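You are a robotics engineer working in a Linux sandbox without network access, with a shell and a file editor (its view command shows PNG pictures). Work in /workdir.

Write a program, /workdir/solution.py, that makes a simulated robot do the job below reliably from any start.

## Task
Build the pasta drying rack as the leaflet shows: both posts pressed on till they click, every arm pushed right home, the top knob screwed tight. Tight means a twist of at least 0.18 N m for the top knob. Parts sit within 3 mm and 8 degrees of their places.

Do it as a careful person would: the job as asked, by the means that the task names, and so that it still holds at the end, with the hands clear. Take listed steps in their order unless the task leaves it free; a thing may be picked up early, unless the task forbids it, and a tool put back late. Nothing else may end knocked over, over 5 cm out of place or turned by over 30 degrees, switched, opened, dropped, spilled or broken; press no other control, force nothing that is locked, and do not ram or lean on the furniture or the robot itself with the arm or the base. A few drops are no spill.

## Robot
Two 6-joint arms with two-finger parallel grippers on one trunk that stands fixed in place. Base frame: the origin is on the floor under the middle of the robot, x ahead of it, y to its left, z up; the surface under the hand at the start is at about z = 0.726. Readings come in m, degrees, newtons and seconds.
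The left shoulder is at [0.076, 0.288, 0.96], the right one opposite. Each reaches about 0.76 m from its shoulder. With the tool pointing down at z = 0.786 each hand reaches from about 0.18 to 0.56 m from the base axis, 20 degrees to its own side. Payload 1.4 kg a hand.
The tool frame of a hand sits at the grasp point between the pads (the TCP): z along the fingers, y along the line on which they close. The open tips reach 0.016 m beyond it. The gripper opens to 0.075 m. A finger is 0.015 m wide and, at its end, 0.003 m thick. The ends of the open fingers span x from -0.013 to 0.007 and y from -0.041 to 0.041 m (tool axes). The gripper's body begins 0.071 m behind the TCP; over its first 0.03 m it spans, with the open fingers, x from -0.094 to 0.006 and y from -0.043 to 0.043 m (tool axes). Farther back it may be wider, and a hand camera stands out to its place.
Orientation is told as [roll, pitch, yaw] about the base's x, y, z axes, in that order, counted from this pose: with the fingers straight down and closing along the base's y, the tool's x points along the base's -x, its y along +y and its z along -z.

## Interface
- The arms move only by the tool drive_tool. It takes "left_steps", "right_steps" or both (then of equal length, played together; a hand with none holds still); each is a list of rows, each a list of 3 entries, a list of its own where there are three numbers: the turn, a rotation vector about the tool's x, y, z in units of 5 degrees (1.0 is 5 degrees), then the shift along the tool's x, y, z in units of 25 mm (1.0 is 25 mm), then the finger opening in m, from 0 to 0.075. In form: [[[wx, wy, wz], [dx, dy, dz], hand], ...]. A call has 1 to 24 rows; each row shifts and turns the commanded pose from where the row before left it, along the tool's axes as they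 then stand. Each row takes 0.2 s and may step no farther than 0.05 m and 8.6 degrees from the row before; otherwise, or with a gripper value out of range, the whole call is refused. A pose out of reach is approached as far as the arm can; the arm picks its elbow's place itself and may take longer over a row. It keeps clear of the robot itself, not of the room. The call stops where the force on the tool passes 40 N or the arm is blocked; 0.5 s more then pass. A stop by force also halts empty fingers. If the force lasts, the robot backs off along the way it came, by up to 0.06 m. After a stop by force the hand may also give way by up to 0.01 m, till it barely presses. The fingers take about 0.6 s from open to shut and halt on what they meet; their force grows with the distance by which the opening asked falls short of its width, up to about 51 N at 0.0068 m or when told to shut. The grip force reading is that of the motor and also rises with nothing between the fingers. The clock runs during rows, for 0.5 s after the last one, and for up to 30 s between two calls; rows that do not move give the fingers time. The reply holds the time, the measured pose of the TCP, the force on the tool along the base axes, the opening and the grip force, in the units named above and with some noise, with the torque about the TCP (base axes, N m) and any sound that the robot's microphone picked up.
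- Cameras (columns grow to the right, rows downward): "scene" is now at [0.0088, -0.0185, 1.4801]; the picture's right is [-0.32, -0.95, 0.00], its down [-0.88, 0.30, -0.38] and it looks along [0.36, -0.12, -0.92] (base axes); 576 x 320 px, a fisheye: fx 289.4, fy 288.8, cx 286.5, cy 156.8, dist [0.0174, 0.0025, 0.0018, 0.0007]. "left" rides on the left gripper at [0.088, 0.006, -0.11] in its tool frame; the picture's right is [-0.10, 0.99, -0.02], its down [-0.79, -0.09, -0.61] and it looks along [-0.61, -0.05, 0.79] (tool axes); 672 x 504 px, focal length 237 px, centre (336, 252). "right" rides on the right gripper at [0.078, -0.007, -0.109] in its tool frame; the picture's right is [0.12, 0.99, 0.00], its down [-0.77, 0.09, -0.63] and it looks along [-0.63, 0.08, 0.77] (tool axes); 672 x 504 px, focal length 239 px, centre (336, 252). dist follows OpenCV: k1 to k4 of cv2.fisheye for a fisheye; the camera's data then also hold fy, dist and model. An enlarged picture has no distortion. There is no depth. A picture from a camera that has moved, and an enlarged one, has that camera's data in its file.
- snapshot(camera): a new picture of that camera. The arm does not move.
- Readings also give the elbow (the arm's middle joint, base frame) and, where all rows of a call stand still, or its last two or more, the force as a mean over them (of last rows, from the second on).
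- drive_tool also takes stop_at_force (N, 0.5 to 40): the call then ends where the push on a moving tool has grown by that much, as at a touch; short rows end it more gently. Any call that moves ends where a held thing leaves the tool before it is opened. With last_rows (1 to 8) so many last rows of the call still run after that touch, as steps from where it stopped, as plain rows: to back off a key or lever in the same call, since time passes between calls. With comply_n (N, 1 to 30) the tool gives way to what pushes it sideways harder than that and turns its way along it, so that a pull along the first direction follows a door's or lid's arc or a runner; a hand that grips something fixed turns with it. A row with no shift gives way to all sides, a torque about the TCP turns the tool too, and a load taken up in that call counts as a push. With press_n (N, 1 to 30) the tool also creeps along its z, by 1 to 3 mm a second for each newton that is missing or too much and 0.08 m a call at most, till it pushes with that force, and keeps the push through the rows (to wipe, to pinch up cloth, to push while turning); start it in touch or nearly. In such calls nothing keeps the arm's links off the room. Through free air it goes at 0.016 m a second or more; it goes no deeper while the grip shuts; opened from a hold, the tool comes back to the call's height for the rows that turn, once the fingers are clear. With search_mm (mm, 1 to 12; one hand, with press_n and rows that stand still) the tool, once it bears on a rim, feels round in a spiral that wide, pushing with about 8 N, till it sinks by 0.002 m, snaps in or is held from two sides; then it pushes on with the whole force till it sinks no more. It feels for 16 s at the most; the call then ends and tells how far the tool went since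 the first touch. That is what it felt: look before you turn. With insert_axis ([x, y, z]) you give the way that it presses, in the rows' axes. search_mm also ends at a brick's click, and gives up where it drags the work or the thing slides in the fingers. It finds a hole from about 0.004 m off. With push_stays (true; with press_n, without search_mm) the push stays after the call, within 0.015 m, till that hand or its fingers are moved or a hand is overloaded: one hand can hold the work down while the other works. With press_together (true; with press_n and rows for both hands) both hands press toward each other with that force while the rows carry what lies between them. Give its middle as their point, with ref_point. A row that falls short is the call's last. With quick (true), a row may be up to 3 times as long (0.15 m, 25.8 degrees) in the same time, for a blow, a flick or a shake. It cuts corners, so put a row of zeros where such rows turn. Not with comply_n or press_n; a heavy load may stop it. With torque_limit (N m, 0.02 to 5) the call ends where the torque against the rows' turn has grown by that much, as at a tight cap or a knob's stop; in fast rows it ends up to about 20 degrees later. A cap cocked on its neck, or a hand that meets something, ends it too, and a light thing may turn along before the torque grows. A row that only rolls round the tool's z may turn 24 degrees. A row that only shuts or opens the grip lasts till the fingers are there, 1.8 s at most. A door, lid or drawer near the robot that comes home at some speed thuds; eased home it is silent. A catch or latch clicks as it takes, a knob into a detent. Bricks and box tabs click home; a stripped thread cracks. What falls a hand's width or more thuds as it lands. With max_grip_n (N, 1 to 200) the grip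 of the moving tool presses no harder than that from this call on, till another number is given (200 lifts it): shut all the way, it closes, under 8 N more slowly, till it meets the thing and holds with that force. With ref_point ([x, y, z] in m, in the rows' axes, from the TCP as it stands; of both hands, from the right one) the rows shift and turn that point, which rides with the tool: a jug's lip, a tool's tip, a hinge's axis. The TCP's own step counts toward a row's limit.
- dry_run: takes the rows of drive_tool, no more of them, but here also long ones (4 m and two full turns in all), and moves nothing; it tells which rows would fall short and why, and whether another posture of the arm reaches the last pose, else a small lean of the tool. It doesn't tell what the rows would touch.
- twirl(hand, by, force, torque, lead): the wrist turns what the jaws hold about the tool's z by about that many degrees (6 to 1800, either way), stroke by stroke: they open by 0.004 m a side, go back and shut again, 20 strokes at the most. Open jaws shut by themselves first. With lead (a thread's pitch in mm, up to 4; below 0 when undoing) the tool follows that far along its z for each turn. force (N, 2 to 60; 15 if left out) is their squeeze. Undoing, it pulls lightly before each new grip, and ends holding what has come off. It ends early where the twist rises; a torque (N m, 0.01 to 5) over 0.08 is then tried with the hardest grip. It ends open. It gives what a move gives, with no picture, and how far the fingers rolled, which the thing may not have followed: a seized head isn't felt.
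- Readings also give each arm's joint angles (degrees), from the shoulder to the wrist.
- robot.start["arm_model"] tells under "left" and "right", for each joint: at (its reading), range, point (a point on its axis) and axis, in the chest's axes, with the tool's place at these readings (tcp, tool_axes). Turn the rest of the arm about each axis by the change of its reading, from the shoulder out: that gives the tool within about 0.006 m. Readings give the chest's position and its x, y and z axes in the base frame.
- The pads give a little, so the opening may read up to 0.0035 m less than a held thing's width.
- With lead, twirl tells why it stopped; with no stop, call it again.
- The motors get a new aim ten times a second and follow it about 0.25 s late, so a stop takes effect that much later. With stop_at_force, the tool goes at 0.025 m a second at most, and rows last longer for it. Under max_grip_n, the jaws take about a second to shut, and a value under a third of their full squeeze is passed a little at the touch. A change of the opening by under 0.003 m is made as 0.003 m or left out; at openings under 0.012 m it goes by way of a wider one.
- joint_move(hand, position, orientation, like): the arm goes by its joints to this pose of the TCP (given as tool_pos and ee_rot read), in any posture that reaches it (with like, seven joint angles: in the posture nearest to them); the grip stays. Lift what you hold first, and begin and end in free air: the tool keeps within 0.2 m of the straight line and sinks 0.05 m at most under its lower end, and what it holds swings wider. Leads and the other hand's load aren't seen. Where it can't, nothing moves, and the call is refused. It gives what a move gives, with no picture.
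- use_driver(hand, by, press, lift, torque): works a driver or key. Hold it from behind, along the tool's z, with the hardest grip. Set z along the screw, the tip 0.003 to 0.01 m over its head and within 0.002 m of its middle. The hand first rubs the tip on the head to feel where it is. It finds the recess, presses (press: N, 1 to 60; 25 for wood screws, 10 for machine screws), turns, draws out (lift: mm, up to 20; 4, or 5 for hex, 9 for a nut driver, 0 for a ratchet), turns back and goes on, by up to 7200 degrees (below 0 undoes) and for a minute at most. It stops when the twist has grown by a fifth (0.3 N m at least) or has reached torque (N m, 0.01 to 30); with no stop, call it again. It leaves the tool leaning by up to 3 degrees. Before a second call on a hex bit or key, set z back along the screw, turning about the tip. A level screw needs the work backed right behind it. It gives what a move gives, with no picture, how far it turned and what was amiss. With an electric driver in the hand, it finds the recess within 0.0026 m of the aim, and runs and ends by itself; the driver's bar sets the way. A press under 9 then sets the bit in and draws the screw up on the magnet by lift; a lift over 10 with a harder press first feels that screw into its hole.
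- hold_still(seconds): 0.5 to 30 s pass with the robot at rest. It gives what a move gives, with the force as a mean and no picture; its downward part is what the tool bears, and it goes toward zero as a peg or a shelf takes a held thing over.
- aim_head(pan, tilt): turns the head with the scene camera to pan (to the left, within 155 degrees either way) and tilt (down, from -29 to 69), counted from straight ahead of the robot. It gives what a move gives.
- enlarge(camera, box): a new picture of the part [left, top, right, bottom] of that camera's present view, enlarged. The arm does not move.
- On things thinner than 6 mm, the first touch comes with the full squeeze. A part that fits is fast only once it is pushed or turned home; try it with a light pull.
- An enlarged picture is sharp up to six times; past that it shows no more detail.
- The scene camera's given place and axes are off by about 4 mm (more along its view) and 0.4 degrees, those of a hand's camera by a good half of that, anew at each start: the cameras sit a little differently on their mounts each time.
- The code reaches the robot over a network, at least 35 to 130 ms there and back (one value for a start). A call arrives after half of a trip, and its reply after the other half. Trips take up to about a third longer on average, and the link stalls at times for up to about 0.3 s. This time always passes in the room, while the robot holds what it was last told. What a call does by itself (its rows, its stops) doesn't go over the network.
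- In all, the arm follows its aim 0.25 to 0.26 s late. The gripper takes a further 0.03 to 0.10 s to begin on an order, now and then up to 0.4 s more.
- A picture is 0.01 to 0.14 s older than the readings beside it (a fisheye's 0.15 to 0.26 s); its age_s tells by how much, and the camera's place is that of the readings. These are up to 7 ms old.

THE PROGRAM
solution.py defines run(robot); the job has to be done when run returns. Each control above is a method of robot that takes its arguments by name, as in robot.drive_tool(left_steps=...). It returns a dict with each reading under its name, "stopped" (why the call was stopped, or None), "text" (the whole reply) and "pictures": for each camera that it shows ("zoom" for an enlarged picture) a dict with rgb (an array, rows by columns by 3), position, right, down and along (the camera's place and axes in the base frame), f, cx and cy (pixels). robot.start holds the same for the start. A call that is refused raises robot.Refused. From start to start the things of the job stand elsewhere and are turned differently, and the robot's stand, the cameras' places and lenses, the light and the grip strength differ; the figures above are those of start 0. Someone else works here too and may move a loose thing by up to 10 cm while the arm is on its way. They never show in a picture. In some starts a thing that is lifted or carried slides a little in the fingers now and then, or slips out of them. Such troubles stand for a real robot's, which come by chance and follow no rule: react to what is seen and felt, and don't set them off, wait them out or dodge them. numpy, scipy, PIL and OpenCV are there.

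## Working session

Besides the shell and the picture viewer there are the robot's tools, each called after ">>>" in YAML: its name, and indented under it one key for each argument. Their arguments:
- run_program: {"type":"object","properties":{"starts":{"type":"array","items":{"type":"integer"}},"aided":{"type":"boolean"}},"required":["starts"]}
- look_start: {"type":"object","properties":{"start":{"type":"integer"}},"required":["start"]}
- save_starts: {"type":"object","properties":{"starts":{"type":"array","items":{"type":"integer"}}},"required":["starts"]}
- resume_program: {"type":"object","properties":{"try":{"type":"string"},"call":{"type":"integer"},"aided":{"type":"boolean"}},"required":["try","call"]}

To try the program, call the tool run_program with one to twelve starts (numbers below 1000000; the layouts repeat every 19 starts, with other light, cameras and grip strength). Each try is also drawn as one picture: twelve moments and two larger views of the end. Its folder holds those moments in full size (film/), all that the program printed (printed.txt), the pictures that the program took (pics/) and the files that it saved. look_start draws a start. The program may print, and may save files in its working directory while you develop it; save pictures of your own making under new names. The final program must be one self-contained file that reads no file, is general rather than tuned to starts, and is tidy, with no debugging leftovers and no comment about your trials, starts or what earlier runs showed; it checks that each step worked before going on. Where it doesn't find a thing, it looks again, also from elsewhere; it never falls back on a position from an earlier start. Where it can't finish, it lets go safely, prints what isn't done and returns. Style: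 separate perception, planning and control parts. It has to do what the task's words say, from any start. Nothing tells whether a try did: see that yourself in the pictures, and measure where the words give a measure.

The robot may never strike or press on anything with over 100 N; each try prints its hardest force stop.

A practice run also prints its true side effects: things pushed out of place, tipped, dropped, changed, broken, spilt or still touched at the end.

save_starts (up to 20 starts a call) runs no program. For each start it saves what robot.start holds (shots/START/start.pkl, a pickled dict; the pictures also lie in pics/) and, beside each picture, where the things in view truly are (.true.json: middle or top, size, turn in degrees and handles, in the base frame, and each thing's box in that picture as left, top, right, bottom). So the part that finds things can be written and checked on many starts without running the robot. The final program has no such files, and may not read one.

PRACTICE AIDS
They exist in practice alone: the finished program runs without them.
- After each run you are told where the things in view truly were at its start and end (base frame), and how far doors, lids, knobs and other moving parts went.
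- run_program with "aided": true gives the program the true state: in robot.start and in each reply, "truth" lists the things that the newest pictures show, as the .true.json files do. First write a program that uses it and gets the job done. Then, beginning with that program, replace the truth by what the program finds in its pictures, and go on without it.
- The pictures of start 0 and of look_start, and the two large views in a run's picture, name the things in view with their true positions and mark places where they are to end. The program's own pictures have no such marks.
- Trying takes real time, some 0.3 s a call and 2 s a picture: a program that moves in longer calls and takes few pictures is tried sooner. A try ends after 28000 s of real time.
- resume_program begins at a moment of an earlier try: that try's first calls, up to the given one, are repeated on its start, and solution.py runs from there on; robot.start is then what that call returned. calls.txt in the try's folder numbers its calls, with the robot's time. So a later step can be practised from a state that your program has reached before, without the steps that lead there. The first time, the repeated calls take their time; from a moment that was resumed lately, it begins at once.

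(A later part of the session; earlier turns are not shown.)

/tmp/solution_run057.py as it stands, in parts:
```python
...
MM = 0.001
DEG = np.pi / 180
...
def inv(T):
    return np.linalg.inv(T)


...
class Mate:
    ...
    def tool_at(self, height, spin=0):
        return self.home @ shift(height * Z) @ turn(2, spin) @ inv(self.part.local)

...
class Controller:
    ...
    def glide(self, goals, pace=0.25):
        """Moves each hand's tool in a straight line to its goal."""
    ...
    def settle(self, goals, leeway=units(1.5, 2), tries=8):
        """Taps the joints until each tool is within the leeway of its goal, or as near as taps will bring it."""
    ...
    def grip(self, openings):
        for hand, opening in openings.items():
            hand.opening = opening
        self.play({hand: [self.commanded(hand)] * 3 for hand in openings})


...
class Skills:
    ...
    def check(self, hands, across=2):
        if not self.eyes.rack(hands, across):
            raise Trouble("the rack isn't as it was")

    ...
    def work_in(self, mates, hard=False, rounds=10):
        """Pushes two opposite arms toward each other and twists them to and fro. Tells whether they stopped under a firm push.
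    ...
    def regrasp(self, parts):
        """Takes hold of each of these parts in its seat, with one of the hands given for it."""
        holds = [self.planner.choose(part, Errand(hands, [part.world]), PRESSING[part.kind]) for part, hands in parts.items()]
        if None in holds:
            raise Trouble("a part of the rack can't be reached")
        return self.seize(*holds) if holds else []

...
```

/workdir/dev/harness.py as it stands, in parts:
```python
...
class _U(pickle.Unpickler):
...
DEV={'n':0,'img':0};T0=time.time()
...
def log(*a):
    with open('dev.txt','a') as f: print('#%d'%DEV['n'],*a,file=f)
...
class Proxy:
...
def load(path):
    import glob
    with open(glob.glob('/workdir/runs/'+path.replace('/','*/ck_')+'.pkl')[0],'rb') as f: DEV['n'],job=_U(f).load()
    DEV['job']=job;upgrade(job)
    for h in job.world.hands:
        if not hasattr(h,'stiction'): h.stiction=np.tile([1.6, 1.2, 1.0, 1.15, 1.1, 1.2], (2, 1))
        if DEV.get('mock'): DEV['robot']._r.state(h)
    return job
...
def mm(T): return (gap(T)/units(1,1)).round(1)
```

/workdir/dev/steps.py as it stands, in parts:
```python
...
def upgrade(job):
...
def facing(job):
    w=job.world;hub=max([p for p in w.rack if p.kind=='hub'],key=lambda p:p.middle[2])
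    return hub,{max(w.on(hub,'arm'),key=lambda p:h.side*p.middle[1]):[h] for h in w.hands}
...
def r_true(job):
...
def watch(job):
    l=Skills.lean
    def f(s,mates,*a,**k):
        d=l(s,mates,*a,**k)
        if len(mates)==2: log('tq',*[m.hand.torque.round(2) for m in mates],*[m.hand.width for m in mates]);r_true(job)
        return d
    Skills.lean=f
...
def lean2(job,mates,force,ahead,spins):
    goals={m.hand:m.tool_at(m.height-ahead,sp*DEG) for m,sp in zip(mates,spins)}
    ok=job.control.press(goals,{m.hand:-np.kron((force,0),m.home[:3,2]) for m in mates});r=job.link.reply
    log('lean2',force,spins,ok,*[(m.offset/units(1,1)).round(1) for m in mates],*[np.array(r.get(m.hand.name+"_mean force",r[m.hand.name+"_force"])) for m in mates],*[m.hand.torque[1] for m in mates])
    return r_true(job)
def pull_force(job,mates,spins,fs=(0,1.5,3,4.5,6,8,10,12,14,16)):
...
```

```bash
cd /workdir; dev/lt 070 | grep -v "look\|creep" | cut -c1-110
```

```text
#347 hold arm left 0.8 121.8 tilt 210 29 [0.362 0.024 0.924]
#349 hold arm right 1.0 121.8 tilt 210 29 [0.331 -0.141 0.924]
#354 rack 0.92(644)/0.96(637)/0.95(954) [347.3 -58.4 756.3] lon0.6 arm0.4 arm0.9 arm0.7 arm0.4 hub0.1
#356 take arm (([0.1, 0.3, -0.6, -0.1, 0.1, -0.1]), 0.0106) (([-0. , -1.1, -0.3, 0.2, 0.1, -0.3]), 0.0103)
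#357 lean2 2 (5, -10) True [0.2 0.3 0.2 0.2 -0.3 4.3] [1. 0.4 1.5 -0.1 -0.2 -9.5] [-6.64 1.92 -1.04] [-5.21 1.
#358 R [83.7 84.7] roll [6, 21] z [0.924, 0.923] [0.35, -0.065, 0.918] 0
#359 R [83.7 84.7] roll [6, 21] z [0.924, 0.923] [0.35, -0.065, 0.918] 0
#360 PULL (5, -10) 0 [-6.12 -0.69 -0.37] [-4.16 3.31 -0.38] 1.9 1.9
#361 R [83.7 84.7] roll [6, 20] z [0.924, 0.923] [0.349, -0.065, 0.918] 0
#362 PULL (5, -10) 1.5 [-5.96 -2.55 0.22] [-0.29 3.6 -0.1 ] 2.2 2.2
#363 R [83.7 84.5] roll [6, 20] z [0.924, 0.923] [0.348, -0.065, 0.918] 0
#364 PULL (5, -10) 3 [-5.77 -3.64 0.1 ] [1.5 4.65 -0.4 ] 2.4 2.4
#365 R [83.7 84.7] roll [6, 21] z [0.924, 0.923] [0.348, -0.065, 0.919] 0
#366 PULL (5, -10) 4.5 [-5.73 -5.4 0.07] [1.63 5.23 -0.22] 3.1 2.8
#367 R [83.7 84.7] roll [6, 21] z [0.924, 0.924] [0.348, -0.065, 0.919] 0
#368 PULL (5, -10) 6 [-7.81 -7.23 -0.28] [0.97 8.14 0.13] 3.4 3.2
#369 R [84. 84.5] roll [6, 21] z [0.925, 0.924] [0.347, -0.065, 0.919] 0
#370 PULL (5, -10) 8 [-5.98 -9.15 0.06] [0.04 10.55 0. ] 3.6 3.5
#371 R [84. 84.5] roll [6, 21] z [0.925, 0.924] [0.347, -0.065, 0.919] 0
#372 PULL (5, -10) 10 [-3.54 -11.37 -0.21] [0.97 12.68 0.01] 4.1 4.0
#373 R [84.7 84.5] roll [6, 21] z [0.925, 0.924] [0.348, -0.066, 0.919] 0
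#374 PULL (5, -10) 12 [-0.75 -10.14 1.06] [-0.68 11.04 0.27] 32.4 16.6
#375 R [84.9 85.6] roll [9, 20] z [0.926, 0.922] [0.355, -0.083, 0.919] 2
#376 PULL (5, -10) 14 [-6.58 -0.75 0.17] [-3.43 4.52 2.09] 86.2 36.7
#377 R [84.2 84.9] roll [9, 21] z [0.926, 0.921] [0.354, -0.102, 0.919] 2
#378 PULL (5, -10) 16 [-6.61 -1.52 0.28] [-2.62 4.96 3.22] 145.8 63.8
#379 R [84.2 84.9] roll [10, 21] z [0.928, 0.921] [0.352, -0.129, 0.92] 3
#380 lean2 0 (5, -10) True [-0.6 0.7 146. 0. -0.3 5.1] [18. -6.9 71.2 -1.1 -3.6 -9.8] [-6.58 -2.65 -1.22] [-4.
#381 R [296.6 84.9] roll [4, 20] z [0.939, 0.921] [0.336, -0.133, 0.923] 5
#382 lean2 4 (5, 0) True [-10.6 -3.6 133.9 -0.2 2. 4.6] [10.6 -9. 69.7 -1.4 -1.7 -1. ] [2.53 1.82 1.38] [4.43 
#383 R [283.8 85.2] roll [4, 29] z [0.945, 0.925] [0.328, -0.129, 0.93] 7
#384 lean2 4 (5, 0) True [-5.8 2.1 120.3 0.4 1.8 6.1] [9.3 -6.3 68.7 -1. -1.6 -0.9] [6.67 2.62 0.16] [1.29 -1.
#385 R [271. 84.3] roll [2, 29] z [0.938, 0.926] [0.331, -0.13, 0.931] 7
#386 lean2 2 (5, -14) True [-2.4 1.2 117. -0. 1.3 5.7] [7.7 -1.9 69.4 -0.4 -0.9 -13.3] [6.84 2.67 0.22] [-4.27
#387 R [267.9 85.1] roll [2, 17] z [0.935, 0.927] [0.341, -0.132, 0.932] 8
#388 R [267.9 85.1] roll [2, 17] z [0.935, 0.927] [0.341, -0.132, 0.932] 8
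#389 PULL (5, -14) 0 [4.33 2.04 0.09] [-3.91 3.91 -2.9 ] 118.7 72.2
#390 R [274. 84.] roll [3, 17] z [0.932, 0.928] [0.34, -0.135, 0.932] 8
#391 lean2 0 (5, -14) True [1.6 1. 119.5 0.1 -0.1 5.2] [7.4 -1.2 73.6 -0.6 -1. -13.3] [0.45 1.07 -2.8 ] [-0.21
#392 R [275.2 84.9] roll [3, 17] z [0.933, 0.928] [0.34, -0.136, 0.932] 7
#393 lean2 4 (5, 0) True [-8.3 -1.9 107.6 -0.3 2.2 5.4] [6.1 -10. 70.4 -1. -0.9 -1.6] [4.2 2.07 0.17] [3.44 -2
#394 R [259.3 84.2] roll [2, 28] z [0.94, 0.927] [0.327, -0.13, 0.932] 7
#395 lean2 4 (5, 0) True [-6. 2.5 94.6 0.4 1.8 5.8] [4.8 -3.3 66.6 -0.9 -1. -0. ] [6.41 2.36 0.25] [1.35 -2.81
#396 R [243.6 84.3] roll [2, 30] z [0.937, 0.93] [0.334, -0.129, 0.934] 7
#397 lean2 2 (5, -20) True [-3.5 -0.4 90.6 -0.1 1.2 5.6] [4.7 6.8 67.1 -0.1 -0.2 -17.3] [6.46 1.98 -0.16] [-3.
#398 R [240.9 84.4] roll [2, 13] z [0.935, 0.93] [0.35, -0.133, 0.934] 8
#399 R [240.9 84.4] roll [2, 13] z [0.935, 0.93] [0.35, -0.133, 0.934] 8
#400 PULL (5, -20) 0 [6.59 1.78 0.02] [-3.93 3.8 -1.25] 92.6 68.9
#401 R [242.8 85.4] roll [3, 12] z [0.93, 0.93] [0.345, -0.132, 0.934] 7
#402 lean2 0 (5, -20) True [2.5 0. 93.9 -0.2 -0.1 5.3] [3.7 2. 69.4 -0.1 -0.4 -18.9] [0.37 0.08 -2.6 ] [0.21 1
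#403 R [243. 85.1] roll [2, 12] z [0.93, 0.93] [0.344, -0.132, 0.934] 7
#404 lean2 4 (5, 0) True [-7.3 -0.2 82.3 -0. 2. 5.5] [2. -6.8 64.3 -0.4 -0.2 -1.5] [1.78 1.41 -0.35] [3.39 -2.
#405 R [227.5 85.3] roll [0, 29] z [0.938, 0.93] [0.331, -0.125, 0.934] 7
#406 lean2 4 (5, 0) True [-5.9 2.6 69. 0.5 1.7 5.8] [-0.6 -3.5 57.7 -0.6 0.4 -0.4] [6.63 1.89 -0.09] [3.19 -3.
#407 R [207.9 85.3] roll [0, 29] z [0.935, 0.931] [0.335, -0.119, 0.932] 5
#408 lean2 2 (5, 8) True [-4.9 0.4 63.3 0.3 1.5 5.4] [-3.5 -0.6 54.6 0.4 0.8 7.5] [6.35 1.47 0.08] [2.95 -3.36
#409 R [198.7 85.5] roll [1, 35] z [0.934, 0.932] [0.337, -0.116, 0.931] 4
#410 R [199.9 84.5] roll [1, 35] z [0.934, 0.932] [0.337, -0.117, 0.931] 4
#411 PULL (5, 8) 0 [6.5 1.49 -0.04] [-0.39 -0.92 0.38] 65.2 53.6
#412 R [201.9 84.3] roll [2, 35] z [0.928, 0.932] [0.338, -0.116, 0.931] 3
#413 lean2 0 (5, 8) True [2.4 -0.3 66.6 -0.2 -0.3 5.4] [-2.3 1.3 52.5 0.1 0.4 8.3] [2.93 -0.26 -1.69] [2.91 -3
#414 R [200.7 84.3] roll [2, 35] z [0.929, 0.932] [0.339, -0.115, 0.93] 3
#415 lean2 4 (5, 0) True [-10.4 -0.2 53.7 0.2 2.6 5.1] [-4.5 1.5 44.9 -0.3 0.7 1.5] [4.01 1.21 -0.3 ] [-3.67 0
#416 R [179.4 84.7] roll [1, 28] z [0.937, 0.932] [0.343, -0.108, 0.928] 2
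#417 lean2 4 (5, 0) True [-9.9 2. 38.7 0.5 2.4 4.9] [-5. -0.3 38.1 -0.2 1.1 0.1] [6.83 1. -0.22] [0.93 -3.42 3
#418 R [158.3 84.5] roll [1, 27] z [0.936, 0.931] [0.341, -0.101, 0.928] 2
#419 lean2 2 (5, 15) True [-1.8 -0.4 33.8 -0. 1.3 5.3] [-7.4 -2.3 34.4 -0. 1.3 14.5] [6.34 1.31 -0.07] [2.09 -
#420 R [151.3 84.5] roll [1, 37] z [0.929, 0.932] [0.339, -0.097, 0.928] 2
#421 R [151.3 84.5] roll [1, 37] z [0.929, 0.932] [0.339, -0.097, 0.928] 2
#422 PULL (5, 15) 0 [6.52 1.22 -0.43] [1.49 -4.36 4.69] 35.8 32.6
#423 R [150.9 84.3] roll [2, 37] z [0.925, 0.931] [0.341, -0.095, 0.928] 2
#424 PULL (5, 15) 1.5 [2.14 -0.54 -1.72] [-0.82 -2.29 3.32] 38.9 32.4
#425 R [151.6 84.3] roll [2, 37] z [0.925, 0.931] [0.341, -0.095, 0.927] 2
#426 PULL (5, 15) 3 [-0.42 -0.77 -3. ] [1.15 -2.45 3.7 ] 48.5 32.6
#427 R [162. 84.3] roll [3, 37] z [0.923, 0.931] [0.341, -0.095, 0.927] 2
#428 lean2 0 (5, 15) True [0.5 0.3 48.3 -0.2 -0.1 5.4] [-6.4 0.4 31. 0.2 1.3 15.3] [-5.43 -1.7 -1.76] [1.55 -4
#429 R [159.7 84.5] roll [2, 37] z [0.93, 0.931] [0.342, -0.094, 0.927] 1
#430 lean2 4 (5, 0) True [-9.2 1.3 37.4 0.4 1.9 5. ] [-4.8 -0.7 23.7 -0. 1.4 0.5] [0.05 1.16 -0.29] [-3.85 0.4
#431 R [143. 84.7] roll [0, 23] z [0.936, 0.929] [0.344, -0.087, 0.925] 1
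#432 lean2 4 (5, 0) True [-6.6 2.4 24.6 0.8 1.9 5.1] [-6.1 -2.9 15.8 -0.6 1.5 -0.1] [5.76 0.99 0.37] [-0.42 -1
#433 R [123. 83.5] roll [0, 22] z [0.932, 0.929] [0.343, -0.079, 0.925] 1
#434 lean2 2 (5, 30) True [-5.1 -3.4 20.3 0.1 1.8 5. ] [-2.1 -6.9 12.1 -0.6 1.1 29.3] [5.95 1.29 0.41] [2.65 -
#435 R [115.4 85.3] roll [0, 51] z [0.931, 0.924] [0.339, -0.074, 0.919] 1
#436 R [115.4 85.3] roll [0, 51] z [0.931, 0.924] [0.339, -0.074, 0.919] 1
#437 PULL (5, 30) 0 [6.51 1.32 0.33] [-0.73 -2.01 0.47] 22.3 11.1
#438 R [116.5 85.3] roll [2, 51] z [0.924, 0.924] [0.341, -0.073, 0.918] 0
#439 PULL (5, 30) 1.5 [4.58 -1.1 -0.96] [1.36 -2.44 1.27] 24.8 11.4
#440 R [117.9 84.3] roll [2, 51] z [0.926, 0.924] [0.343, -0.074, 0.918] 0
#441 lean2 0 (5, 30) True [1.7 0.2 24.9 -0.1 -0.2 5.5] [-0.9 -2.7 10.9 -0.1 0.4 29.4] [2.35 -0.56 -1.72] [0.3 
#442 R [117.2 84.5] roll [2, 51] z [0.926, 0.924] [0.344, -0.074, 0.918] 0
#443 lean2 4 (5, 0) True [-7.8 2.5 14.4 0.5 2. 5.3] [-4.8 -1.4 3.9 -0.2 1.1 0.5] [0.27 1.39 -0.57] [-3.95 1.48
#444 R [99.5 84.5] roll [0, 23] z [0.932, 0.927] [0.346, -0.066, 0.921] 1
#445 lean2 4 (5, 0) True [-4. -0.3 12.7 -0.5 0.4 5.7] [-0.8 -0.7 2.6 0.3 0. -0.6] [6.56 7.09 1.8 ] [-3.41 -7. 
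#446 R [99. 84.9] roll [1, 23] z [0.93, 0.924] [0.349, -0.067, 0.918] 0
```

```bash
cd /workdir
sed -n '/^class Errand/,$p' src/g_planning.py; grep -n -A8 "^def respun" src/*.py; sed -n '/def twins/,$p' src/c_parts.py | head -30
```

```text
class Errand:
    """Poses, to one of which one of these hands is to bring a part; way_out leads from there to where it waits first."""

    def __init__(self, hands, goals, way_out=0 * Z, costs=(0,)):
        self.hands, self.goals, self.costs = hands, goals, np.array(costs)
        self.moves, self.seats = [np.eye(4), shift(way_out)], None

    @classmethod
    def onto(cls, under, kind, seats, hands):
        """The errand of bringing a part of this kind to one of these seats on another, and of twisting it there."""
        goals = [under.world @ seat for seat in seats]
        errand = cls(hands, goals, goals[0][:3, 2] * (under.kit.entry(kind, under.kind) + STAND_OFF))
        errand.moves += [goals[0] @ turn(2, spin * DEG) @ inv(goals[0]) for spin in (-30, 30) if kind == "knob"]
        errand.seats = seats
        return errand

    def stations(self, tool):
        """The tool's poses at the goal, before it and after it."""
        return np.array([move @ tool for move in self.moves] + [tool @ shift(-HOVER * Z)])


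class Hold:
    """A plan to take a part: its pose when the plan was made, the tool's pose in its frame, and its goal."""

    def __init__(self, cost, hand=None, part=None, origin=None, grasp=None, goal=None, opening=None):
        self.cost, self.hand, self.part, self.origin = cost, hand, part, origin
        self.grasp, self.goal, self.opening = grasp, goal, opening


class Mate:
    """A held part and the seat that it is to take on the part under it; borne tells that it would stay there if let go."""

    def __init__(self, hand, under, seat, borne=False):
        self.hand, self.part, self.under = hand, hand.held, under
        self.seat, self.entry = seat, under.kit.entry(hand.held.kind, under.kind)
        self.aside, self.borne = np.zeros(3), borne

    @property
    def home(self):
        """The pose that is aimed at: the seat, or a little aside of it."""
        return shift(self.aside) @ self.under.world @ self.seat

    @property
    def blind_way(self):
        """The way across the seat's axis along which the hand's camera judges worst."""
        return frame(self.home[:3, 2], place(self.home, self.entry * Z) - self.hand.camera.world[:3, 3])[:3, 0]

    @property
    def offset(self):
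        return gap(inv(self.home) @ self.part.world)

    @property
    def height(self):
        """How far the part still has to go along its axis."""
        return self.offset[2]

    @property
    def depth(self):
        """How far the part is in."""
        return self.entry - self.height

    @property
    def inward(self):
        """The way across the part's axis in which the fingers point."""
        return frame(self.part.world[:3, 2], self.hand.tool.world[:3, 2])[:3, 0]

    @property
    def overreach(self):
        """How far the finger tips pass the part's axis."""
        return (place(self.hand.tool.world, 16 * MM * Z) - self.part.middle) @ self.inward

    def tool_at(self, height, spin=0):
        return self.home @ shift(height * Z) @ turn(2, spin) @ inv(self.part.local)

    def drawn_back(self, clear):
        """The tool's pose, moved along the axis until the part is so far clear of its seat."""
        return shift((self.depth + clear) * self.home[:3, 2]) @ self.hand.tool.world


class Style:
    """How a kind of part is best held. Heights run along its axis; a tilt of 180 degrees is straight from
    above, and less than that puts the hand's camera lower; depths tell how far the finger tips pass its axis."""

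    def __init__(self, width, heights, tilts, best_tilts, depths):
        self.width, self.heights, self.tilts, self.best_tilts, self.depths = width, heights, tilts, best_tilts, depths

    def cost(self, height, tilt, depth):
        slant = np.square(np.subtract.outer(self.best_tilts, tilt) / 30).min(0)
        return np.abs(height - self.heights[0]) / 30 + slant + 2 * (1 - depth / self.depths[0])

    def openings(self, kit):
        """How wide the fingers may stand as they come, and what that costs."""
        return [(min(Hand.OPEN, self.width * kit.mm + spare * MM), cost) for spare, cost in ((18, 0), (9, 1.5))]


CARRYING = {"foot": Style(43, (25,), range(130, 211, 10), [170], (6, 4)),
            "long post": Style(26, (75, 55, 95, 120), range(100, 261, 10), [120], (12, 8, 5)),
            "hub": Style(52.5, (14, 18), range(120, 231, 4), [140], (12, 8, 4, 0)),
            "arm": Style(11, (92, 104, 80, 68, 58), [*range(100, 136, 5), *range(220, 251, 5)], [135, 235], (8, 6, 4, 2)),
            "short post": Style(26, (22,), range(95, 261, 5), [130], (12, 8, 5)),
            "knob": Style(30, (18,), range(110, 221, 5), [143], (6,))}
MOVING = {kind: Style(style.width, style.heights + {"arm": (56, 44)}.get(kind, ()), range(30, 331, 10),
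                      range(60, 301, 30), style.depths) for kind, style in CARRYING.items()}
PRESSING = {"long post": Style(26, (130,), range(120, 171, 10), [150], (12,)),
            "hub": Style(52.5, (14,), range(100, 231, 10), [140], (12, 8, 5)),
            "arm": Style(11, (115,), [*range(110, 166, 5), *range(200, 251, 10)], [140, 200], (12, 8)),
            "short post": Style(26, (24,), range(120, 171, 10), [150], (12,)),
            "knob": CARRYING["knob"]}


src/a_geometry.py:110:def respun(A, B):
src/a_geometry.py-111-    """The turn about its own z axis that brings pose A nearest to pose B."""
src/a_geometry.py-112-    M = inv(A) @ B
src/a_geometry.py-113-    return turn(2, np.arctan2(M[1, 0] - M[0, 1], M[0, 0] + M[1, 1]))
src/a_geometry.py-114-
src/a_geometry.py-115-
src/a_geometry.py-116-def angle_between(a, b):
src/a_geometry.py-117-    return np.arccos(np.clip(unit(a) @ unit(b), -1, 1))
src/a_geometry.py-118-
    def twins(self):
        """The poses that it can't be told from: an arm may go in with either end."""
        if self.kind != "arm" or self.parent is not None:
            return [self.world]
        ends = place(self.world, np.outer((0, Kit.HEIGHT["arm"] * self.kit.mm), Z))
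        return [frame(b - a, -Z, a) for a, b in (ends, ends[::-1])]

    @contextlib.contextmanager
    def imagined(self, T):
        """Lets it have another pose for a while."""
        before, self.world = self.local, T
        yield
        self.local = before

    def level_spread(self, across, up, tilt, yaw):
        """The covariance of its pose, told along and round the room's axes."""
        return spread((across, across, up), (tilt, tilt, yaw), inv(self.world) @ shift(self.middle))


class Leaflet(Node):
    """The card that stands behind the board, as a slab that leans back from its lower edge."""

    WIDTH, HEIGHT, LEAN = 0.4, 0.3, 20 * DEG

    def __init__(self, T):
        super().__init__(T, None, Shape())
        up = self.HEIGHT * np.array([np.sin(self.LEAN), 0, np.cos(self.LEAN)])
        feet = [np.array([0.02, y, 0]) for y in np.linspace(-self.WIDTH / 2, self.WIDTH / 2, 17)]
        self.shape.balls = np.vstack([beads(foot, foot + up, 0.022) for foot in feet])
```

```bash
cd /workdir && sed -n '1,/^class Errand/p' src/g_planning.py | sed -n '/def grasps/,$p' | head -170; grep -n "def \|^class" src/g_planning.py | head -30
```

```text
    def grasps(self, part, style):
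        """Tool poses in the part's frame, and what each costs."""
        if part.kind == "hub":
            ways = (np.arange(6) + 0.5) * np.pi / 3
        else:
            ways = heading(part.world[2, :3]) + np.arange(24) * np.pi / 12
        height, tilt, depth, way = np.array(list(itertools.product(style.heights, style.tilts, style.depths, ways)), float).T
        poses = turn(2, way) @ turn(1, tilt * DEG)
        poses[:, :3, 3] = np.outer(height * self.world.kit.mm, Z) - poses[:, :3, 2] * (16 - depth[:, None]) * MM
        lean, rise = (part.world @ poses)[:, 2, 1:3].T
        usable = (rise < -0.1) & (np.abs(lean) < 0.55)
        return poses[usable], (style.cost(height, tilt, depth) + np.square(lean / 0.25))[usable]

    def distrust(self, hand, part, grasps):
        """What these grasps cost more for being like those that have led to trouble."""
        traits = lambda G: np.concatenate([G[..., 2, :] / (0.2, 0.2, 0.2, 8 * MM), norm(G[..., None, :2, 3]) / (3 * MM)], -1)
        alike = [hold for hold in self.failed if hold.hand is hand and hold.part.kind == part.kind]
        return sum(1.5 * np.exp(-np.square(norm(traits(grasps) - traits(hold.grasp))) / 2) for hold in alike)

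    def crowding(self, hand, grasps):
        """What these grasps of an arm cost for taking the hand near the middle of the hub, where the other hand works."""
        points = np.r_[hand.tool.shape.corners, place(hand.camera.local, hand.camera.shape.corners)]
        tools = self.world.kit.seats("arm", "hub")[0] @ grasps
        return 4 * np.exp(-(points @ tools[:, 0, :3].T + tools[:, 0, 3]).min(0) / (14 * MM))

    def choose(self, part, errand, style, below=np.inf):
        """The best hold by which a part can be taken and brought to one of the errand's goals, or None."""
        world, best, empty = self.world, Hold(below), np.zeros((0, 4))
        grasps, plain = self.grasps(part, style)
        taking = np.array([hover(part, part.world @ grasps, share) for share in (0, 0.3, 1)])
        for hand in (hand for hand in errand.hands if not hand.held):
            first, base = hand.ease(taking).min(0), plain + self.distrust(hand, part, grasps)
            if part.kind == "arm" and errand.seats:
                base = base + self.crowding(hand, grasps)
            usable = np.flatnonzero((first > 2 * DEG) & (base < best.cost))
            leaving = hand.solve(errand.stations(np.array(errand.goals)[:, None] @ grasps[usable]))
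            second = hand.kinematics.margin(leaving).min(0)
            costs = np.where(second > 4 * DEG, 4 * np.exp(-second / (12 * DEG)), np.inf) + np.c_[errand.costs]
            costs += base[usable] + 2 * np.exp(-first[usable] / (8 * DEG))
            yielding = [] if world.other(hand).held else world.other(hand).bodies
            shut = Clearance(world, hand, style.width * world.kit.mm, yielding + world.parts, empty)
            for opening, extra in style.openings(world.kit):
                before = Clearance(world, hand, opening, yielding, empty)
                after = Clearance(world, hand, opening, yielding + world.carried(part.chain()[-1]), empty)
                for i in np.argsort(costs.min(0)):
                    if costs[:, i].min() + extra >= best.cost:
                        break
                    joints = hand.solve(taking[:, usable[i]])
                    totals = costs[:, i] + extra + cramp(min(*before(joints, 0.01), *shut(joints[0], 0.01)), 1.5 * MM)
                    for k in np.argsort(totals)[:6]:
                        if totals[k] < best.cost:
                            cost = totals[k] + cramp(after(leaving[:, k, i], 0.02).min(), 4 * MM)
                            if cost < best.cost:
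                                best = Hold(cost, hand, part, part.world, grasps[usable[i]], errand.goals[k], opening)
        return best if best.hand else None

    def direct(self, parts, errand):
        """A hold on the first of these loose parts that isn't awkward to bring to a goal, else the best one, or None."""
        best = Hold(np.inf)
        for part in parts:
            for twin in part.twins() if best.cost > self.AWKWARD else ():
                with part.imagined(twin):
                    best = self.choose(part, errand, CARRYING[part.kind], best.cost) or best
        return best if best.hand else None

    def resting_places(self, part, like, count):
        """Poses, lying as in the pose like or else standing, on free and flat spots away from the rack."""
        world, (deep, wide) = self.world, np.array(Kit.BOARD) * self.world.kit.mm
        axis = like[:3, 2] * ((0, 0, 1) if abs(like[2, 2]) > 0.7 else (1, 1, 0))
        attitudes = [frame(axis, like[:3, 0])] + [np.eye(4)] * (part.kind in ("hub", "knob", "short post"))
        poses = []
        for x, y, yaw in self.random.uniform((0.04 - deep, -wide, 0), (deep + 0.12, wide, 2 * np.pi), (12 * count, 3)):
            T = turn(2, yaw) @ attitudes[len(poses) % len(attitudes)] @ shift(-part.shape.centre)
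            spot, corners = place(world.board.world, (x, y, 0)), place(T, part.shape.corners)
            under = world.ground(spot + np.r_[0.6 * corners, wreath(0.025, 0, 0, 8)[:, :3]])
            if np.ptp(under) == 0 and world.plausible(spot) and norm((spot - world.foot.middle)[:2]) > self.SHADOW:
                poses.append(shift(*spot[:2], under[0] - corners[:, 2].min()) @ T)
        return [T for T, room in zip(poses, self.room_for(part, poses)) if room > 15 * MM][:count]

    def aside(self, part, like, hands):
        """The errand of laying a part on a free spot near the pose like, within easy reach and not behind the rack."""
        places = self.resting_places(part, like, 120)
        spots = np.array(places)[:, :3, 3]
        moves = np.array([norm(difference(T, like) / units(200, 120)) for T in places])
        reach = np.min([norm((spots - hand.kinematics.base)[:, :2]) for hand in self.world.hands], 0)
        behind = np.exp(-np.square((spots - self.world.foot.middle)[:, 1] / 0.15))
        crowded = np.exp(-self.room_for(part, places) / 0.03)
        return Errand(hands, places, HOVER * Z, moves + (reach / 0.48) ** 8 + 4 * behind + 2 * crowded)

    def detour(self, parts, errand, below):
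        """A hold by which a part can be laid where it is easy to take for an errand, or nearer to that; else None."""
        for part in parts[:2]:
            places, costs, hold = [], [], None
            for _ in range(8):
                for T in self.resting_places(part, part.world, 60):
                    with part.imagined(T):
                        costs.append((self.choose(part, errand, CARRYING[part.kind], 8) or Hold(np.inf)).cost)
                    places.append(T)
                good = [T for T, cost in zip(places, costs) if cost < np.inf][:30]
                if good:
                    further = [10 + min(norm(difference(T, G) / units(100, 20)) for G in good) for T in places]
                    laying = Errand(self.world.hands, places, HOVER * Z, np.minimum(costs, further))
                    hold = self.choose(part, laying, MOVING[part.kind], below)
                if hold and hold.cost < 5 + len(places) / 60:
                    break
            if hold:
                return hold
        return None

    def move_off(self, part):
        """A hold on one of the rack's arms by which it can be turned and slid off a loose part under them, or None."""
        world, foot, moves, costs = self.world, self.world.foot, [], []
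        away, best = (foot.middle - part.middle) * (1, 1, 0), Hold(np.inf)
        arms = [arm for arm in world.rack if arm.kind == "arm" and arm.home and norm(away) < self.SHADOW + 0.05]
        laying = arms and self.aside(part, part.world, world.hands)
        for slide, way, yaw in itertools.product((10, 35, 60), range(-90, 91, 45), range(-30, 31, 10)) if arms else ():
            T = shift(place(turn(2, way * DEG), slide * MM * unit(away))) @ foot.world @ turn(2, yaw * DEG)
            if np.ptp(world.ground(place(T, 0.7 * foot.shape.corners))) == 0 and self.room_for(foot, [T])[0] > 6 * MM:
                with foot.imagined(T):
                    hold = self.choose(part, laying, MOVING[part.kind])
                if hold:
                    moves.append(T @ inv(foot.world))
                    costs.append(2 * hold.cost + slide / 30 + abs(yaw) / 30)
        for arm in arms if moves else ():
            errand = Errand(world.hands, [move @ arm.world for move in moves], costs=costs)
            best = self.choose(arm, errand, PRESSING["arm"], best.cost) or best
        return best if best.hand else None

    def best_goal(self, hand, errand):
        """The goal that a hand can best bring its part to, or None. At a pinch it may do without room to draw straight back."""
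        room, grasp = Clearance(self.world, hand, load=np.zeros((0, 4))), inv(hand.held.local)
        best = (np.inf, None)
        for goal, cost in zip(errand.goals, itertools.cycle(errand.costs)):
            joints = hand.solve(errand.stations(goal @ grasp))
            ease = hand.kinematics.margin(joints[:-1]).min()
            *spare, behind = room(joints) if ease > 0 else (-1, -1)
            if min(spare) > -1.5 * MM:
                cost += 4 * (np.exp(-ease / (12 * DEG)) + np.exp(-min(spare) / (6 * MM)) + 3 * (behind < 0))
                best = (cost, goal) if cost < best[0] else best
        return best[1]

    def screwing_grasp(self):
        """The tool's pose in the knob's frame that lets the hand swing farthest round it."""
        return shift(18 * self.world.kit.mm * Z) @ turn(1, 143 * DEG) @ shift(-10 * MM * Z)

    def way_back(self, hand):
        """Where a hand is to lay down what it holds: where it came from, else on a free spot, else just above either."""
        for lift_mm in (0, 4, 8, 14, 24):
            for errand in (Errand([hand], [hand.origin], HOVER * Z), self.aside(hand.held, hand.origin, [hand])):
                errand.goals = [shift(lift_mm * MM * Z) @ T for T in errand.goals]
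                goal = self.best_goal(hand, errand)
                if goal is not None:
                    return goal
        raise Trouble(f"there is no place for the {hand.held.kind}")


def cramp(room, scale):
    """What it costs to work with so little room."""
    return 3 * np.exp(-room / scale) if room > 0.5 * MM else np.inf


def hover(part, tool, share=1.0):
    """Where the tool waits before it takes a part: above a loose one, and drawn back from one on the rack."""
    return shift(share * HOVER * Z) @ tool if part.parent is None else tool @ shift(-share * HOVER * Z)


class Errand:
8:class Trouble(Exception):
12:class Clearance:
15:    def __init__(self, world, hand, opening=None, ignore=(), load=None):
32:    def _placed(frames, points):
35:    def _near(self, centres, reach):
38:    def __call__(self, joints, enough=0.03):
58:def leg(start, goal, step=2.5 * DEG):
62:class Planner:
67:    def __init__(self, world):
72:    def rest_pose(self, hand, outward=0.08):
77:    def route(self, hand, goal):
88:    def _route(self, hand, goal, clearance, berth):
94:        def clear(a, b):
99:        def exits(joints):
117:    def retreat(self, hand):
131:    def lookouts(self, hand, count):
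148:    def room_for(self, part, poses):
156:    def site(self):
172:    def grasps(self, part, style):
185:    def distrust(self, hand, part, grasps):
191:    def crowding(self, hand, grasps):
197:    def choose(self, part, errand, style, below=np.inf):
228:    def direct(self, parts, errand):
237:    def resting_places(self, part, like, count):
251:    def aside(self, part, like, hands):
261:    def detour(self, parts, errand, below):
281:    def move_off(self, part):
300:    def best_goal(self, hand, errand):
313:    def screwing_grasp(self):
317:    def way_back(self, hand):
```

```bash
cd /workdir && sed -n '/def locate/,$p' src/f_eyes.py
```

```text
    def locate(self, hand, part, unsure=1):
        """Looks at a loose part from the hand above it, and if need be from the head too. Forgets it if it isn't about there."""
        world, pictures = self.world, []
        for eye, play in ((hand, self._play(part, 2) * unsure ** 2), (None, part.level_spread(5, 4, 5, 8))):
            pictures.append(self.shoot(eye, part.corners, 25 * MM))
            fit = Fit(pictures, world.parts + [world.board], {hand.tool: self.PLAY, part: play}, world.bodies()).run()
            show(fit)
            log("locate", part.kind, sup(fit, [part], None), "%.2f" % fit.certainty(part), mm(hand.tool.local))
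            if fit.certainty(part) >= self.ENOUGH:
                self._rephase(pictures, part)
                return True
            fit.undo()
        world.doubt(part)
        return False

    def _needed(self, part, start):
        """The share of a held part's edges that has to agree: less if it still sits in the fingers as at the start."""
        return 0.45 if norm(difference(part.local, start) / units(2.5, 5)) < 1 else self.ENOUGH

    def in_hand(self, hand, anew=False):
        """Finds how the held part sits in the fingers, also after it has slid. Tells whether it was seen.

        The hand's camera hardly sees a tilt between the fingers, so the head helps to choose among the guesses.
        """
        part, blockers = hand.held, self.world.bodies()
        pictures, start = [self.shoot(hand, part.corners, 15 * MM)], part.local
        unsure = lambda _: spread((2, 0.7, 2), (1.5, 3, 1.5), inv(part.local))
        share = best_fit(pictures, part, [part.world], unsure, blockers)
        if share < 0.85 or anew:
            slips = itertools.product((0, -10, 10, -20, 20), ((0, 0), (0, 5), (0, -5), (-8, 0), (8, 0), (-16, 0), (16, 0)))
            guesses = [hand.tool.world @ shift(drop * MM * Z) @ turn(1, tilt * DEG) @ start @ shift(slide * MM * Z)
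                       for tilt, (slide, drop) in slips]
            both = pictures + [self.shoot(None, part.corners, 30 * MM)]
            best_fit(both, part, guesses, unsure, blockers, favour=0.07, also=self._hands_play())
            share = best_fit(pictures, part, [part.world], lambda _: self._play(part, 0), blockers, False)
        log("in hand", part.kind, "%.2f" % share, mm(inv(start) @ part.local))
        if share < self._needed(part, start):
            part.local = start
            return False
        return True

    def mating(self, mate, across=2, steady=False):
        """Measures a held part against its seat. Tells whether both were seen, and neither picture speaks against that."""
        world, part, start = self.world, mate.part, mate.part.local
        axis = place(mate.home, np.outer((mate.entry - 0.05, mate.entry + 0.04), Z))
        pictures = [self.shoot(mate.hand, axis, 28 * MM), self.shoot(None, np.r_[axis, part.corners], 25 * MM)]
        fit = self._fit(pictures, world.rack + [part], across, [mate.hand.tool, part] * steady)
        log("look", sup(fit, world.rack, [part]), (mate.offset / units(1, 1)).round(1), "doubt %.2f" % (fit.doubt(part, mate.under, part.world[:3, 3]) / MM), (world.foot.middle / MM).round(1))
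        views = [fit.support(bodies, picture) for bodies in (world.rack, [part]) for picture in pictures]
        if (fit.support([part])[0] < self._needed(part, start) or fit.support(world.rack)[0] < self.ENOUGH
                or any(share < 0.5 and count > 25 for share, count in views)):
            fit.undo()
            return False
        return True

    def _slide(self, pictures, part):
        """Finds how deep a part sits in its seat, where it may have sunk by itself. Returns the share of edges that agree."""
        home, entry = part.parent.world @ part.seat, part.kit.entry(part.kind, part.parent.kind)
        guesses = [part.world] + [home @ shift(height * Z) for height in np.arange(0, entry, 4 * MM)]
        return best_fit(pictures, part, guesses, lambda _: 4 * self._play(part, 0), self.world.bodies(), favour=0.1)

    def rack(self, hands=(), across=2):
        """Looks at the whole rack from the head and from these hands. Tells whether all of it is there."""
        rack = self.world.rack
        points = np.vstack([part.corners for part in rack])
        top = points[points[:, 2] > points[:, 2].max() - 0.06]
        pictures = [self.shoot(hand, top) for hand in hands] + [self.shoot(None, points)]
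        fit = self._fit(pictures, rack, across)
        doubtful = [part for part in rack if part.parent and not part.home and fit.denies(part, 0.75)]
        if doubtful:
            fit.undo()
            self._fit(pictures, [part for part in rack if part not in doubtful], across)
            for part in doubtful:
                self._slide(pictures, part)
            fit = self._fit(pictures, rack, across)
        log("rack", sup(fit, rack), (self.world.foot.middle / MM).round(1), *[p.kind[:3] + "%.1f" % (p.offset[2] / MM) + ("" if p.home else "(%.2f,%.2f,%d)" % (fit.certainty(p), *fit.support([p], rims=True))) for p in rack if p.parent])
        for part in rack:
            part.gauged = fit.gauges(part)
        if fit.support()[0] < self.ENOUGH or any(fit.denies(part, 0.5) for part in doubtful):
            fit.undo()
            return False
        return True
```

```bash
cd /workdir && cat >> dev/steps.py <<'EOF'
def load_fit(ck,k,n):
    import glob
    job=load(ck)
    with open(glob.glob('/workdir/runs/'+ck.split('/')[0]+'/'+k+'*.pkl')[-1],'rb') as f: fit,world=_U(f).load()
    for o in (job,job.link,job.planner,job.eyes,job.control,job.skills): o.world=world
    DEV['n']=n;upgrade(job)
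    return job
EOF
cat > dev/x13.py <<'EOF'
def run(robot):
    Proxy(robot);job=load_fit('054_start258/pair5','k0327',327);w=job.world;s=job.skills
    mates=[h.mate for h in w.hands]
    log('overreach',[m.overreach for m in mates],[mm(inv(m.part.local)) for m in mates])
    r_true(job)
    watch(job)
    s.work_in(mates)
EOF
dev/mk dev/x13.py
```

```text
(no output)
```

>>> resume_program:
  try: "054_start258"
  call: 327
  aided: true

```text
start 258: the program ran to its end; ended at 597 s after 23 calls; force stops 0; side effects: rack arm1 is still touched; rack arm7 is still touched; picture: runs/071_start258/film.png
truly, at the start (base frame, m): rack foot middle [0.336, -0.074, 0.757], turned 144.0 degrees; six-sided hub middle [0.578, -0.024, 0.75], turned 126.0 degrees; drying arm middle [0.396, 0.072, 0.755], turned 171.0 degrees; drying arm middle [0.402, 0.112, 0.755], turned 171.0 degrees; drying arm middle [0.409, 0.152, 0.755], turned 171.0 degrees; drying arm middle [0.415, 0.192, 0.755], turned 171.0 degrees; drying arm middle [0.421, 0.233, 0.755], turned 171.0 degrees; drying arm middle [0.427, 0.273, 0.755], turned 171.0 degrees; six-sided hub middle [0.495, -0.377, 0.753], turned 27.0 degrees; drying arm middle [0.35, -0.235, 0.755], turned -9.0 degrees; drying arm middle [0.344, -0.275, 0.755], turned 171.0 degrees; drying arm middle [0.338, -0.315, 0.755], turned 171.0 degrees; drying arm middle [0.332, -0.356, 0.755], turned 171.0 degrees; drying arm middle [0.326, -0.396, 0.755], turned 171.0 degrees; drying arm middle [0.32, -0.436, 0.755], turned 171.0 degrees; long post middle [0.493, -0.1, 0.754], turned -9.0 degrees
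truly, at the end (base frame, m): rack foot middle [0.35, -0.066, 0.757], turned -162.0 degrees; six-sided hub middle [0.578, -0.024, 0.75], turned 125.0 degrees; drying arm middle [0.286, -0.01, 0.924], turned 139.0 degrees; drying arm middle [0.366, 0.017, 0.924], turned 79.0 degrees; drying arm middle [0.409, 0.152, 0.755], turned 171.0 degrees; drying arm middle [0.415, 0.192, 0.755], turned 171.0 degrees; drying arm middle [0.421, 0.233, 0.755], turned 171.0 degrees; drying arm middle [0.427, 0.273, 0.755], turned 171.0 degrees; six-sided hub middle [0.35, -0.066, 0.918], turned 139.0 degrees; drying arm middle [0.415, -0.119, 0.923], turned 141.0 degrees; drying arm middle [0.332, -0.148, 0.924], turned -102.0 degrees; drying arm middle [0.338, -0.315, 0.755], turned 171.0 degrees; drying arm middle [0.332, -0.356, 0.755], turned 171.0 degrees; drying arm middle [0.326, -0.396, 0.755], turned 171.0 degrees; drying arm middle [0.32, -0.436, 0.755], turned 171.0 degrees; long post middle [0.35, -0.066, 0.851], turned -45.0 degrees
```

```bash
cd /workdir; dev/lt 071 | grep -v "look\|creep" | cut -c1-160
```

```text
#327 overreach [(0.008165572013562055), (0.007464421398837612)] [([-5.7, -0.2, 96.4, -155.9, -0.5, -89.7]), ([-7. , 1. , 72.2, -152.1, 0.5, -96. ])]
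#328 R [94.9 95.3] roll [10, 9] z [0.924, 0.923] [0.348, -0.067, 0.918] 0
#329 lean 3.5999999999999996 True [-0.1 0.2 8.9 0.5 0.3 -0.1] [-0.2 -2.5 9. 0.1 0.2 -0.4] [2.18 2.95 -0.75] [-4.74 -5.7 -2.33]
#329 tq [0.06 -0.02 -0.16] [0.1 -0.03 -0.12] 0.0103 0.0103
#330 R [94.1 93.2] roll [10, 9] z [0.924, 0.924] [0.348, -0.067, 0.919] 1
#331 lean 7.800000000000001 True [1.4 -0.4 8.4 -0.3 -0.3 0.2] [1. -1.7 8.8 -0.1 -0.6 -0.1] [-0.87 9.95 -0.32] [-5.94 -11.6 -1.86]
#331 tq [-0.02 0.02 -0.12] [0.06 0.06 0.09] 0.0103 0.0103
#332 R [93.9 93. ] roll [10, 10] z [0.924, 0.924] [0.348, -0.067, 0.918] 0
#333 lean 12 True [1.4 -1.3 5.7 -0.1 0.2 9.8] [0.8 -2. 4. 0.1 0.2 9.5] [-4.8 12.92 -2.81] [2.18 -9.89 2.65]
#333 tq [0.27 -0.25 0.07] [-0.07 0.15 0.01] 0.0103 0.0103
#334 R [88.1 90.2] roll [4, 19] z [0.923, 0.923] [0.349, -0.065, 0.918] 1
#335 lean 12 True [0.1 -1.5 3.1 -0.5 0.3 -10. ] [0.7 -2.1 2.8 0.1 0.1 -10.3] [7.69 9.4 2.46] [-8.02 -11.66 -2.35]
#335 tq [0.11 0.2 -0.07] [-0.23 -0.17 -0.06] 0.0103 0.0103
#336 R [87.9 88.1] roll [18, 4] z [0.923, 0.923] [0.349, -0.066, 0.918] 0
#337 lean 13 True [0.6 -1.2 1.2 0.2 0.1 9. ] [-0. -1.2 -1.6 0.4 0.4 9.6] [-4.45 14.52 -2.83] [2.2 -10.52 2.88]
#337 tq [0.3 -0.31 -0.02] [-0.16 0.19 0.04] 0.0103 0.0103
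#338 R [84. 84.9] roll [5, 20] z [0.924, 0.923] [0.349, -0.065, 0.918] 1
#339 lean 13 True [-0.5 -1.2 0.2 -0.7 -0.1 -9.5] [-0.6 -1.3 -1.2 0.2 -0.2 -10.4] [8.1 11.33 3.36] [-8.72 -13.32 -1.8 ]
#339 tq [0.16 0.29 -0.06] [-0.25 -0.22 -0.05] 0.0106 0.0103
#340 R [84.7 83.7] roll [17, 8] z [0.924, 0.925] [0.349, -0.066, 0.918] 0
#341 lean 14 True [0.2 -0.4 1. -0. -0.4 9.8] [-0.1 0.1 -2. 0.8 -0.2 9.7] [-4.78 16.43 -2.09] [1.84 -12.36 3.69]
#341 tq [0.21 -0.29 0.06] [0.01 0.23 0.05] 0.0106 0.0103
#342 R [83.5 85.1] roll [6, 24] z [0.925, 0.924] [0.35, -0.065, 0.918] 0
#343 lean 14 True [-0.5 -2.1 0.2 -0.9 0.1 -9.5] [-0.2 -1.3 -1.1 0.2 -0.1 -10.1] [8.53 12.09 3.62] [-9.22 -14.35 -1.67]
#343 tq [0.08 0.31 -0.04] [-0.12 -0.26 -0.03] 0.0106 0.0103
#344 R [84.5 84. ] roll [17, 7] z [0.924, 0.924] [0.35, -0.066, 0.918] 0
#345 lean 12.0 True [0.3 -0.5 1. -0.2 -0.1 -0.2] [-0.6 -0.2 -2.1 0.6 0.2 -0.4] [-4.21 14.11 -1.94] [2.93 -10.36 3.4 ]
#345 tq [0.21 -0.24 0.07] [-0.03 0.23 0.08] 0.0106 0.0103
#346 R [84.5 84. ] roll [9, 14] z [0.924, 0.924] [0.35, -0.066, 0.918] 0
#347 lean 6.0 True [-0.3 -0.1 0.9 -0.1 0. -0.2] [-0.6 -0.3 -2.5 0.3 0.3 -0.2] [-2.91 7.86 -1.32] [-3.06 -7.67 0.49]
#347 tq [0.08 -0.19 0.13] [0.15 0.09 -0.07] 0.0106 0.0103
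#348 R [84.5 84. ] roll [9, 14] z [0.924, 0.924] [0.35, -0.066, 0.918] 0
#349 lean 0 True [-0.3 -0.3 1.4 -0.1 0.1 -0.1] [-0.9 0.7 -2.5 0.3 0.3 -0. ] [-4.24 2.67 -1.59] [-2.9 -2.25 -0.53]
#349 tq [0. -0.1 0.01] [0.06 0.06 -0.04] 0.0106 0.0103
#350 R [84.5 84. ] roll [9, 14] z [0.924, 0.924] [0.35, -0.066, 0.918] 0
```

```bash
cd /workdir && cat > dev/x14.py <<'EOF'
def run(robot):
    Proxy(robot);job=load('054_start258/pair7');w=job.world;s=job.skills
    hub,two=facing(job)
    mates=s.regrasp(two);L,R=mates
    for k in range(7):
        for sp in (15,) if k!=1 else (0,15):
            lean2(job,mates,1,0,(0,sp))
            pull_force(job,mates,(0,sp),(1,2,3,4))
            lean2(job,mates,3,3*MM,(0,sp))
            lean2(job,mates,2,1*MM,(0,sp))
        lean2(job,mates,0,0,(0,15))
        stays=R.part.world
        s.control.grip({R.hand:R.hand.width+10*MM})
        goal={R.hand:R.tool_at(R.height,-15*DEG)}
        s.control.glide(goal);s.control.settle(goal,tries=2)
        s.control.grip({R.hand:0})
EOF
dev/mk dev/x14.py
```

```text
(no output)
```

>>> resume_program:
  try: "054_start258"
  call: 347
  aided: true

```text
start 258: the program ran to its end; ended at 810 s after 178 calls; force stops 0; side effects: rack arm1 is still touched; rack arm7 is still touched; picture: runs/072_start258/film.png
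truly, at the start (base frame, m): rack foot middle [0.336, -0.074, 0.757], turned 144.0 degrees; six-sided hub middle [0.578, -0.024, 0.75], turned 126.0 degrees; drying arm middle [0.396, 0.072, 0.755], turned 171.0 degrees; drying arm middle [0.402, 0.112, 0.755], turned 171.0 degrees; drying arm middle [0.409, 0.152, 0.755], turned 171.0 degrees; drying arm middle [0.415, 0.192, 0.755], turned 171.0 degrees; drying arm middle [0.421, 0.233, 0.755], turned 171.0 degrees; drying arm middle [0.427, 0.273, 0.755], turned 171.0 degrees; six-sided hub middle [0.495, -0.377, 0.753], turned 27.0 degrees; drying arm middle [0.35, -0.235, 0.755], turned -9.0 degrees; drying arm middle [0.344, -0.275, 0.755], turned 171.0 degrees; drying arm middle [0.338, -0.315, 0.755], turned 171.0 degrees; drying arm middle [0.332, -0.356, 0.755], turned 171.0 degrees; drying arm middle [0.326, -0.396, 0.755], turned 171.0 degrees; drying arm middle [0.32, -0.436, 0.755], turned 171.0 degrees; long post middle [0.493, -0.1, 0.754], turned -9.0 degrees
truly, at the end (base frame, m): rack foot middle [0.352, -0.052, 0.757], turned -158.0 degrees; six-sided hub middle [0.579, -0.024, 0.75], turned 125.0 degrees; drying arm middle [0.288, 0.002, 0.924], turned 140.0 degrees; drying arm middle [0.369, 0.03, 0.925], turned 79.0 degrees; drying arm middle [0.409, 0.152, 0.755], turned 171.0 degrees; drying arm middle [0.415, 0.192, 0.755], turned 171.0 degrees; drying arm middle [0.421, 0.233, 0.755], turned 171.0 degrees; drying arm middle [0.427, 0.273, 0.755], turned 171.0 degrees; six-sided hub middle [0.352, -0.052, 0.918], turned 140.0 degrees; drying arm middle [0.417, -0.106, 0.923], turned 141.0 degrees; drying arm middle [0.336, -0.137, 0.923], turned -101.0 degrees; drying arm middle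 [0.338, -0.315, 0.755], turned 171.0 degrees; drying arm middle [0.332, -0.356, 0.755], turned 171.0 degrees; drying arm middle [0.326, -0.396, 0.755], turned 171.0 degrees; drying arm middle [0.32, -0.436, 0.755], turned 171.0 degrees; long post middle [0.352, -0.052, 0.851], turned -41.0 degrees
```

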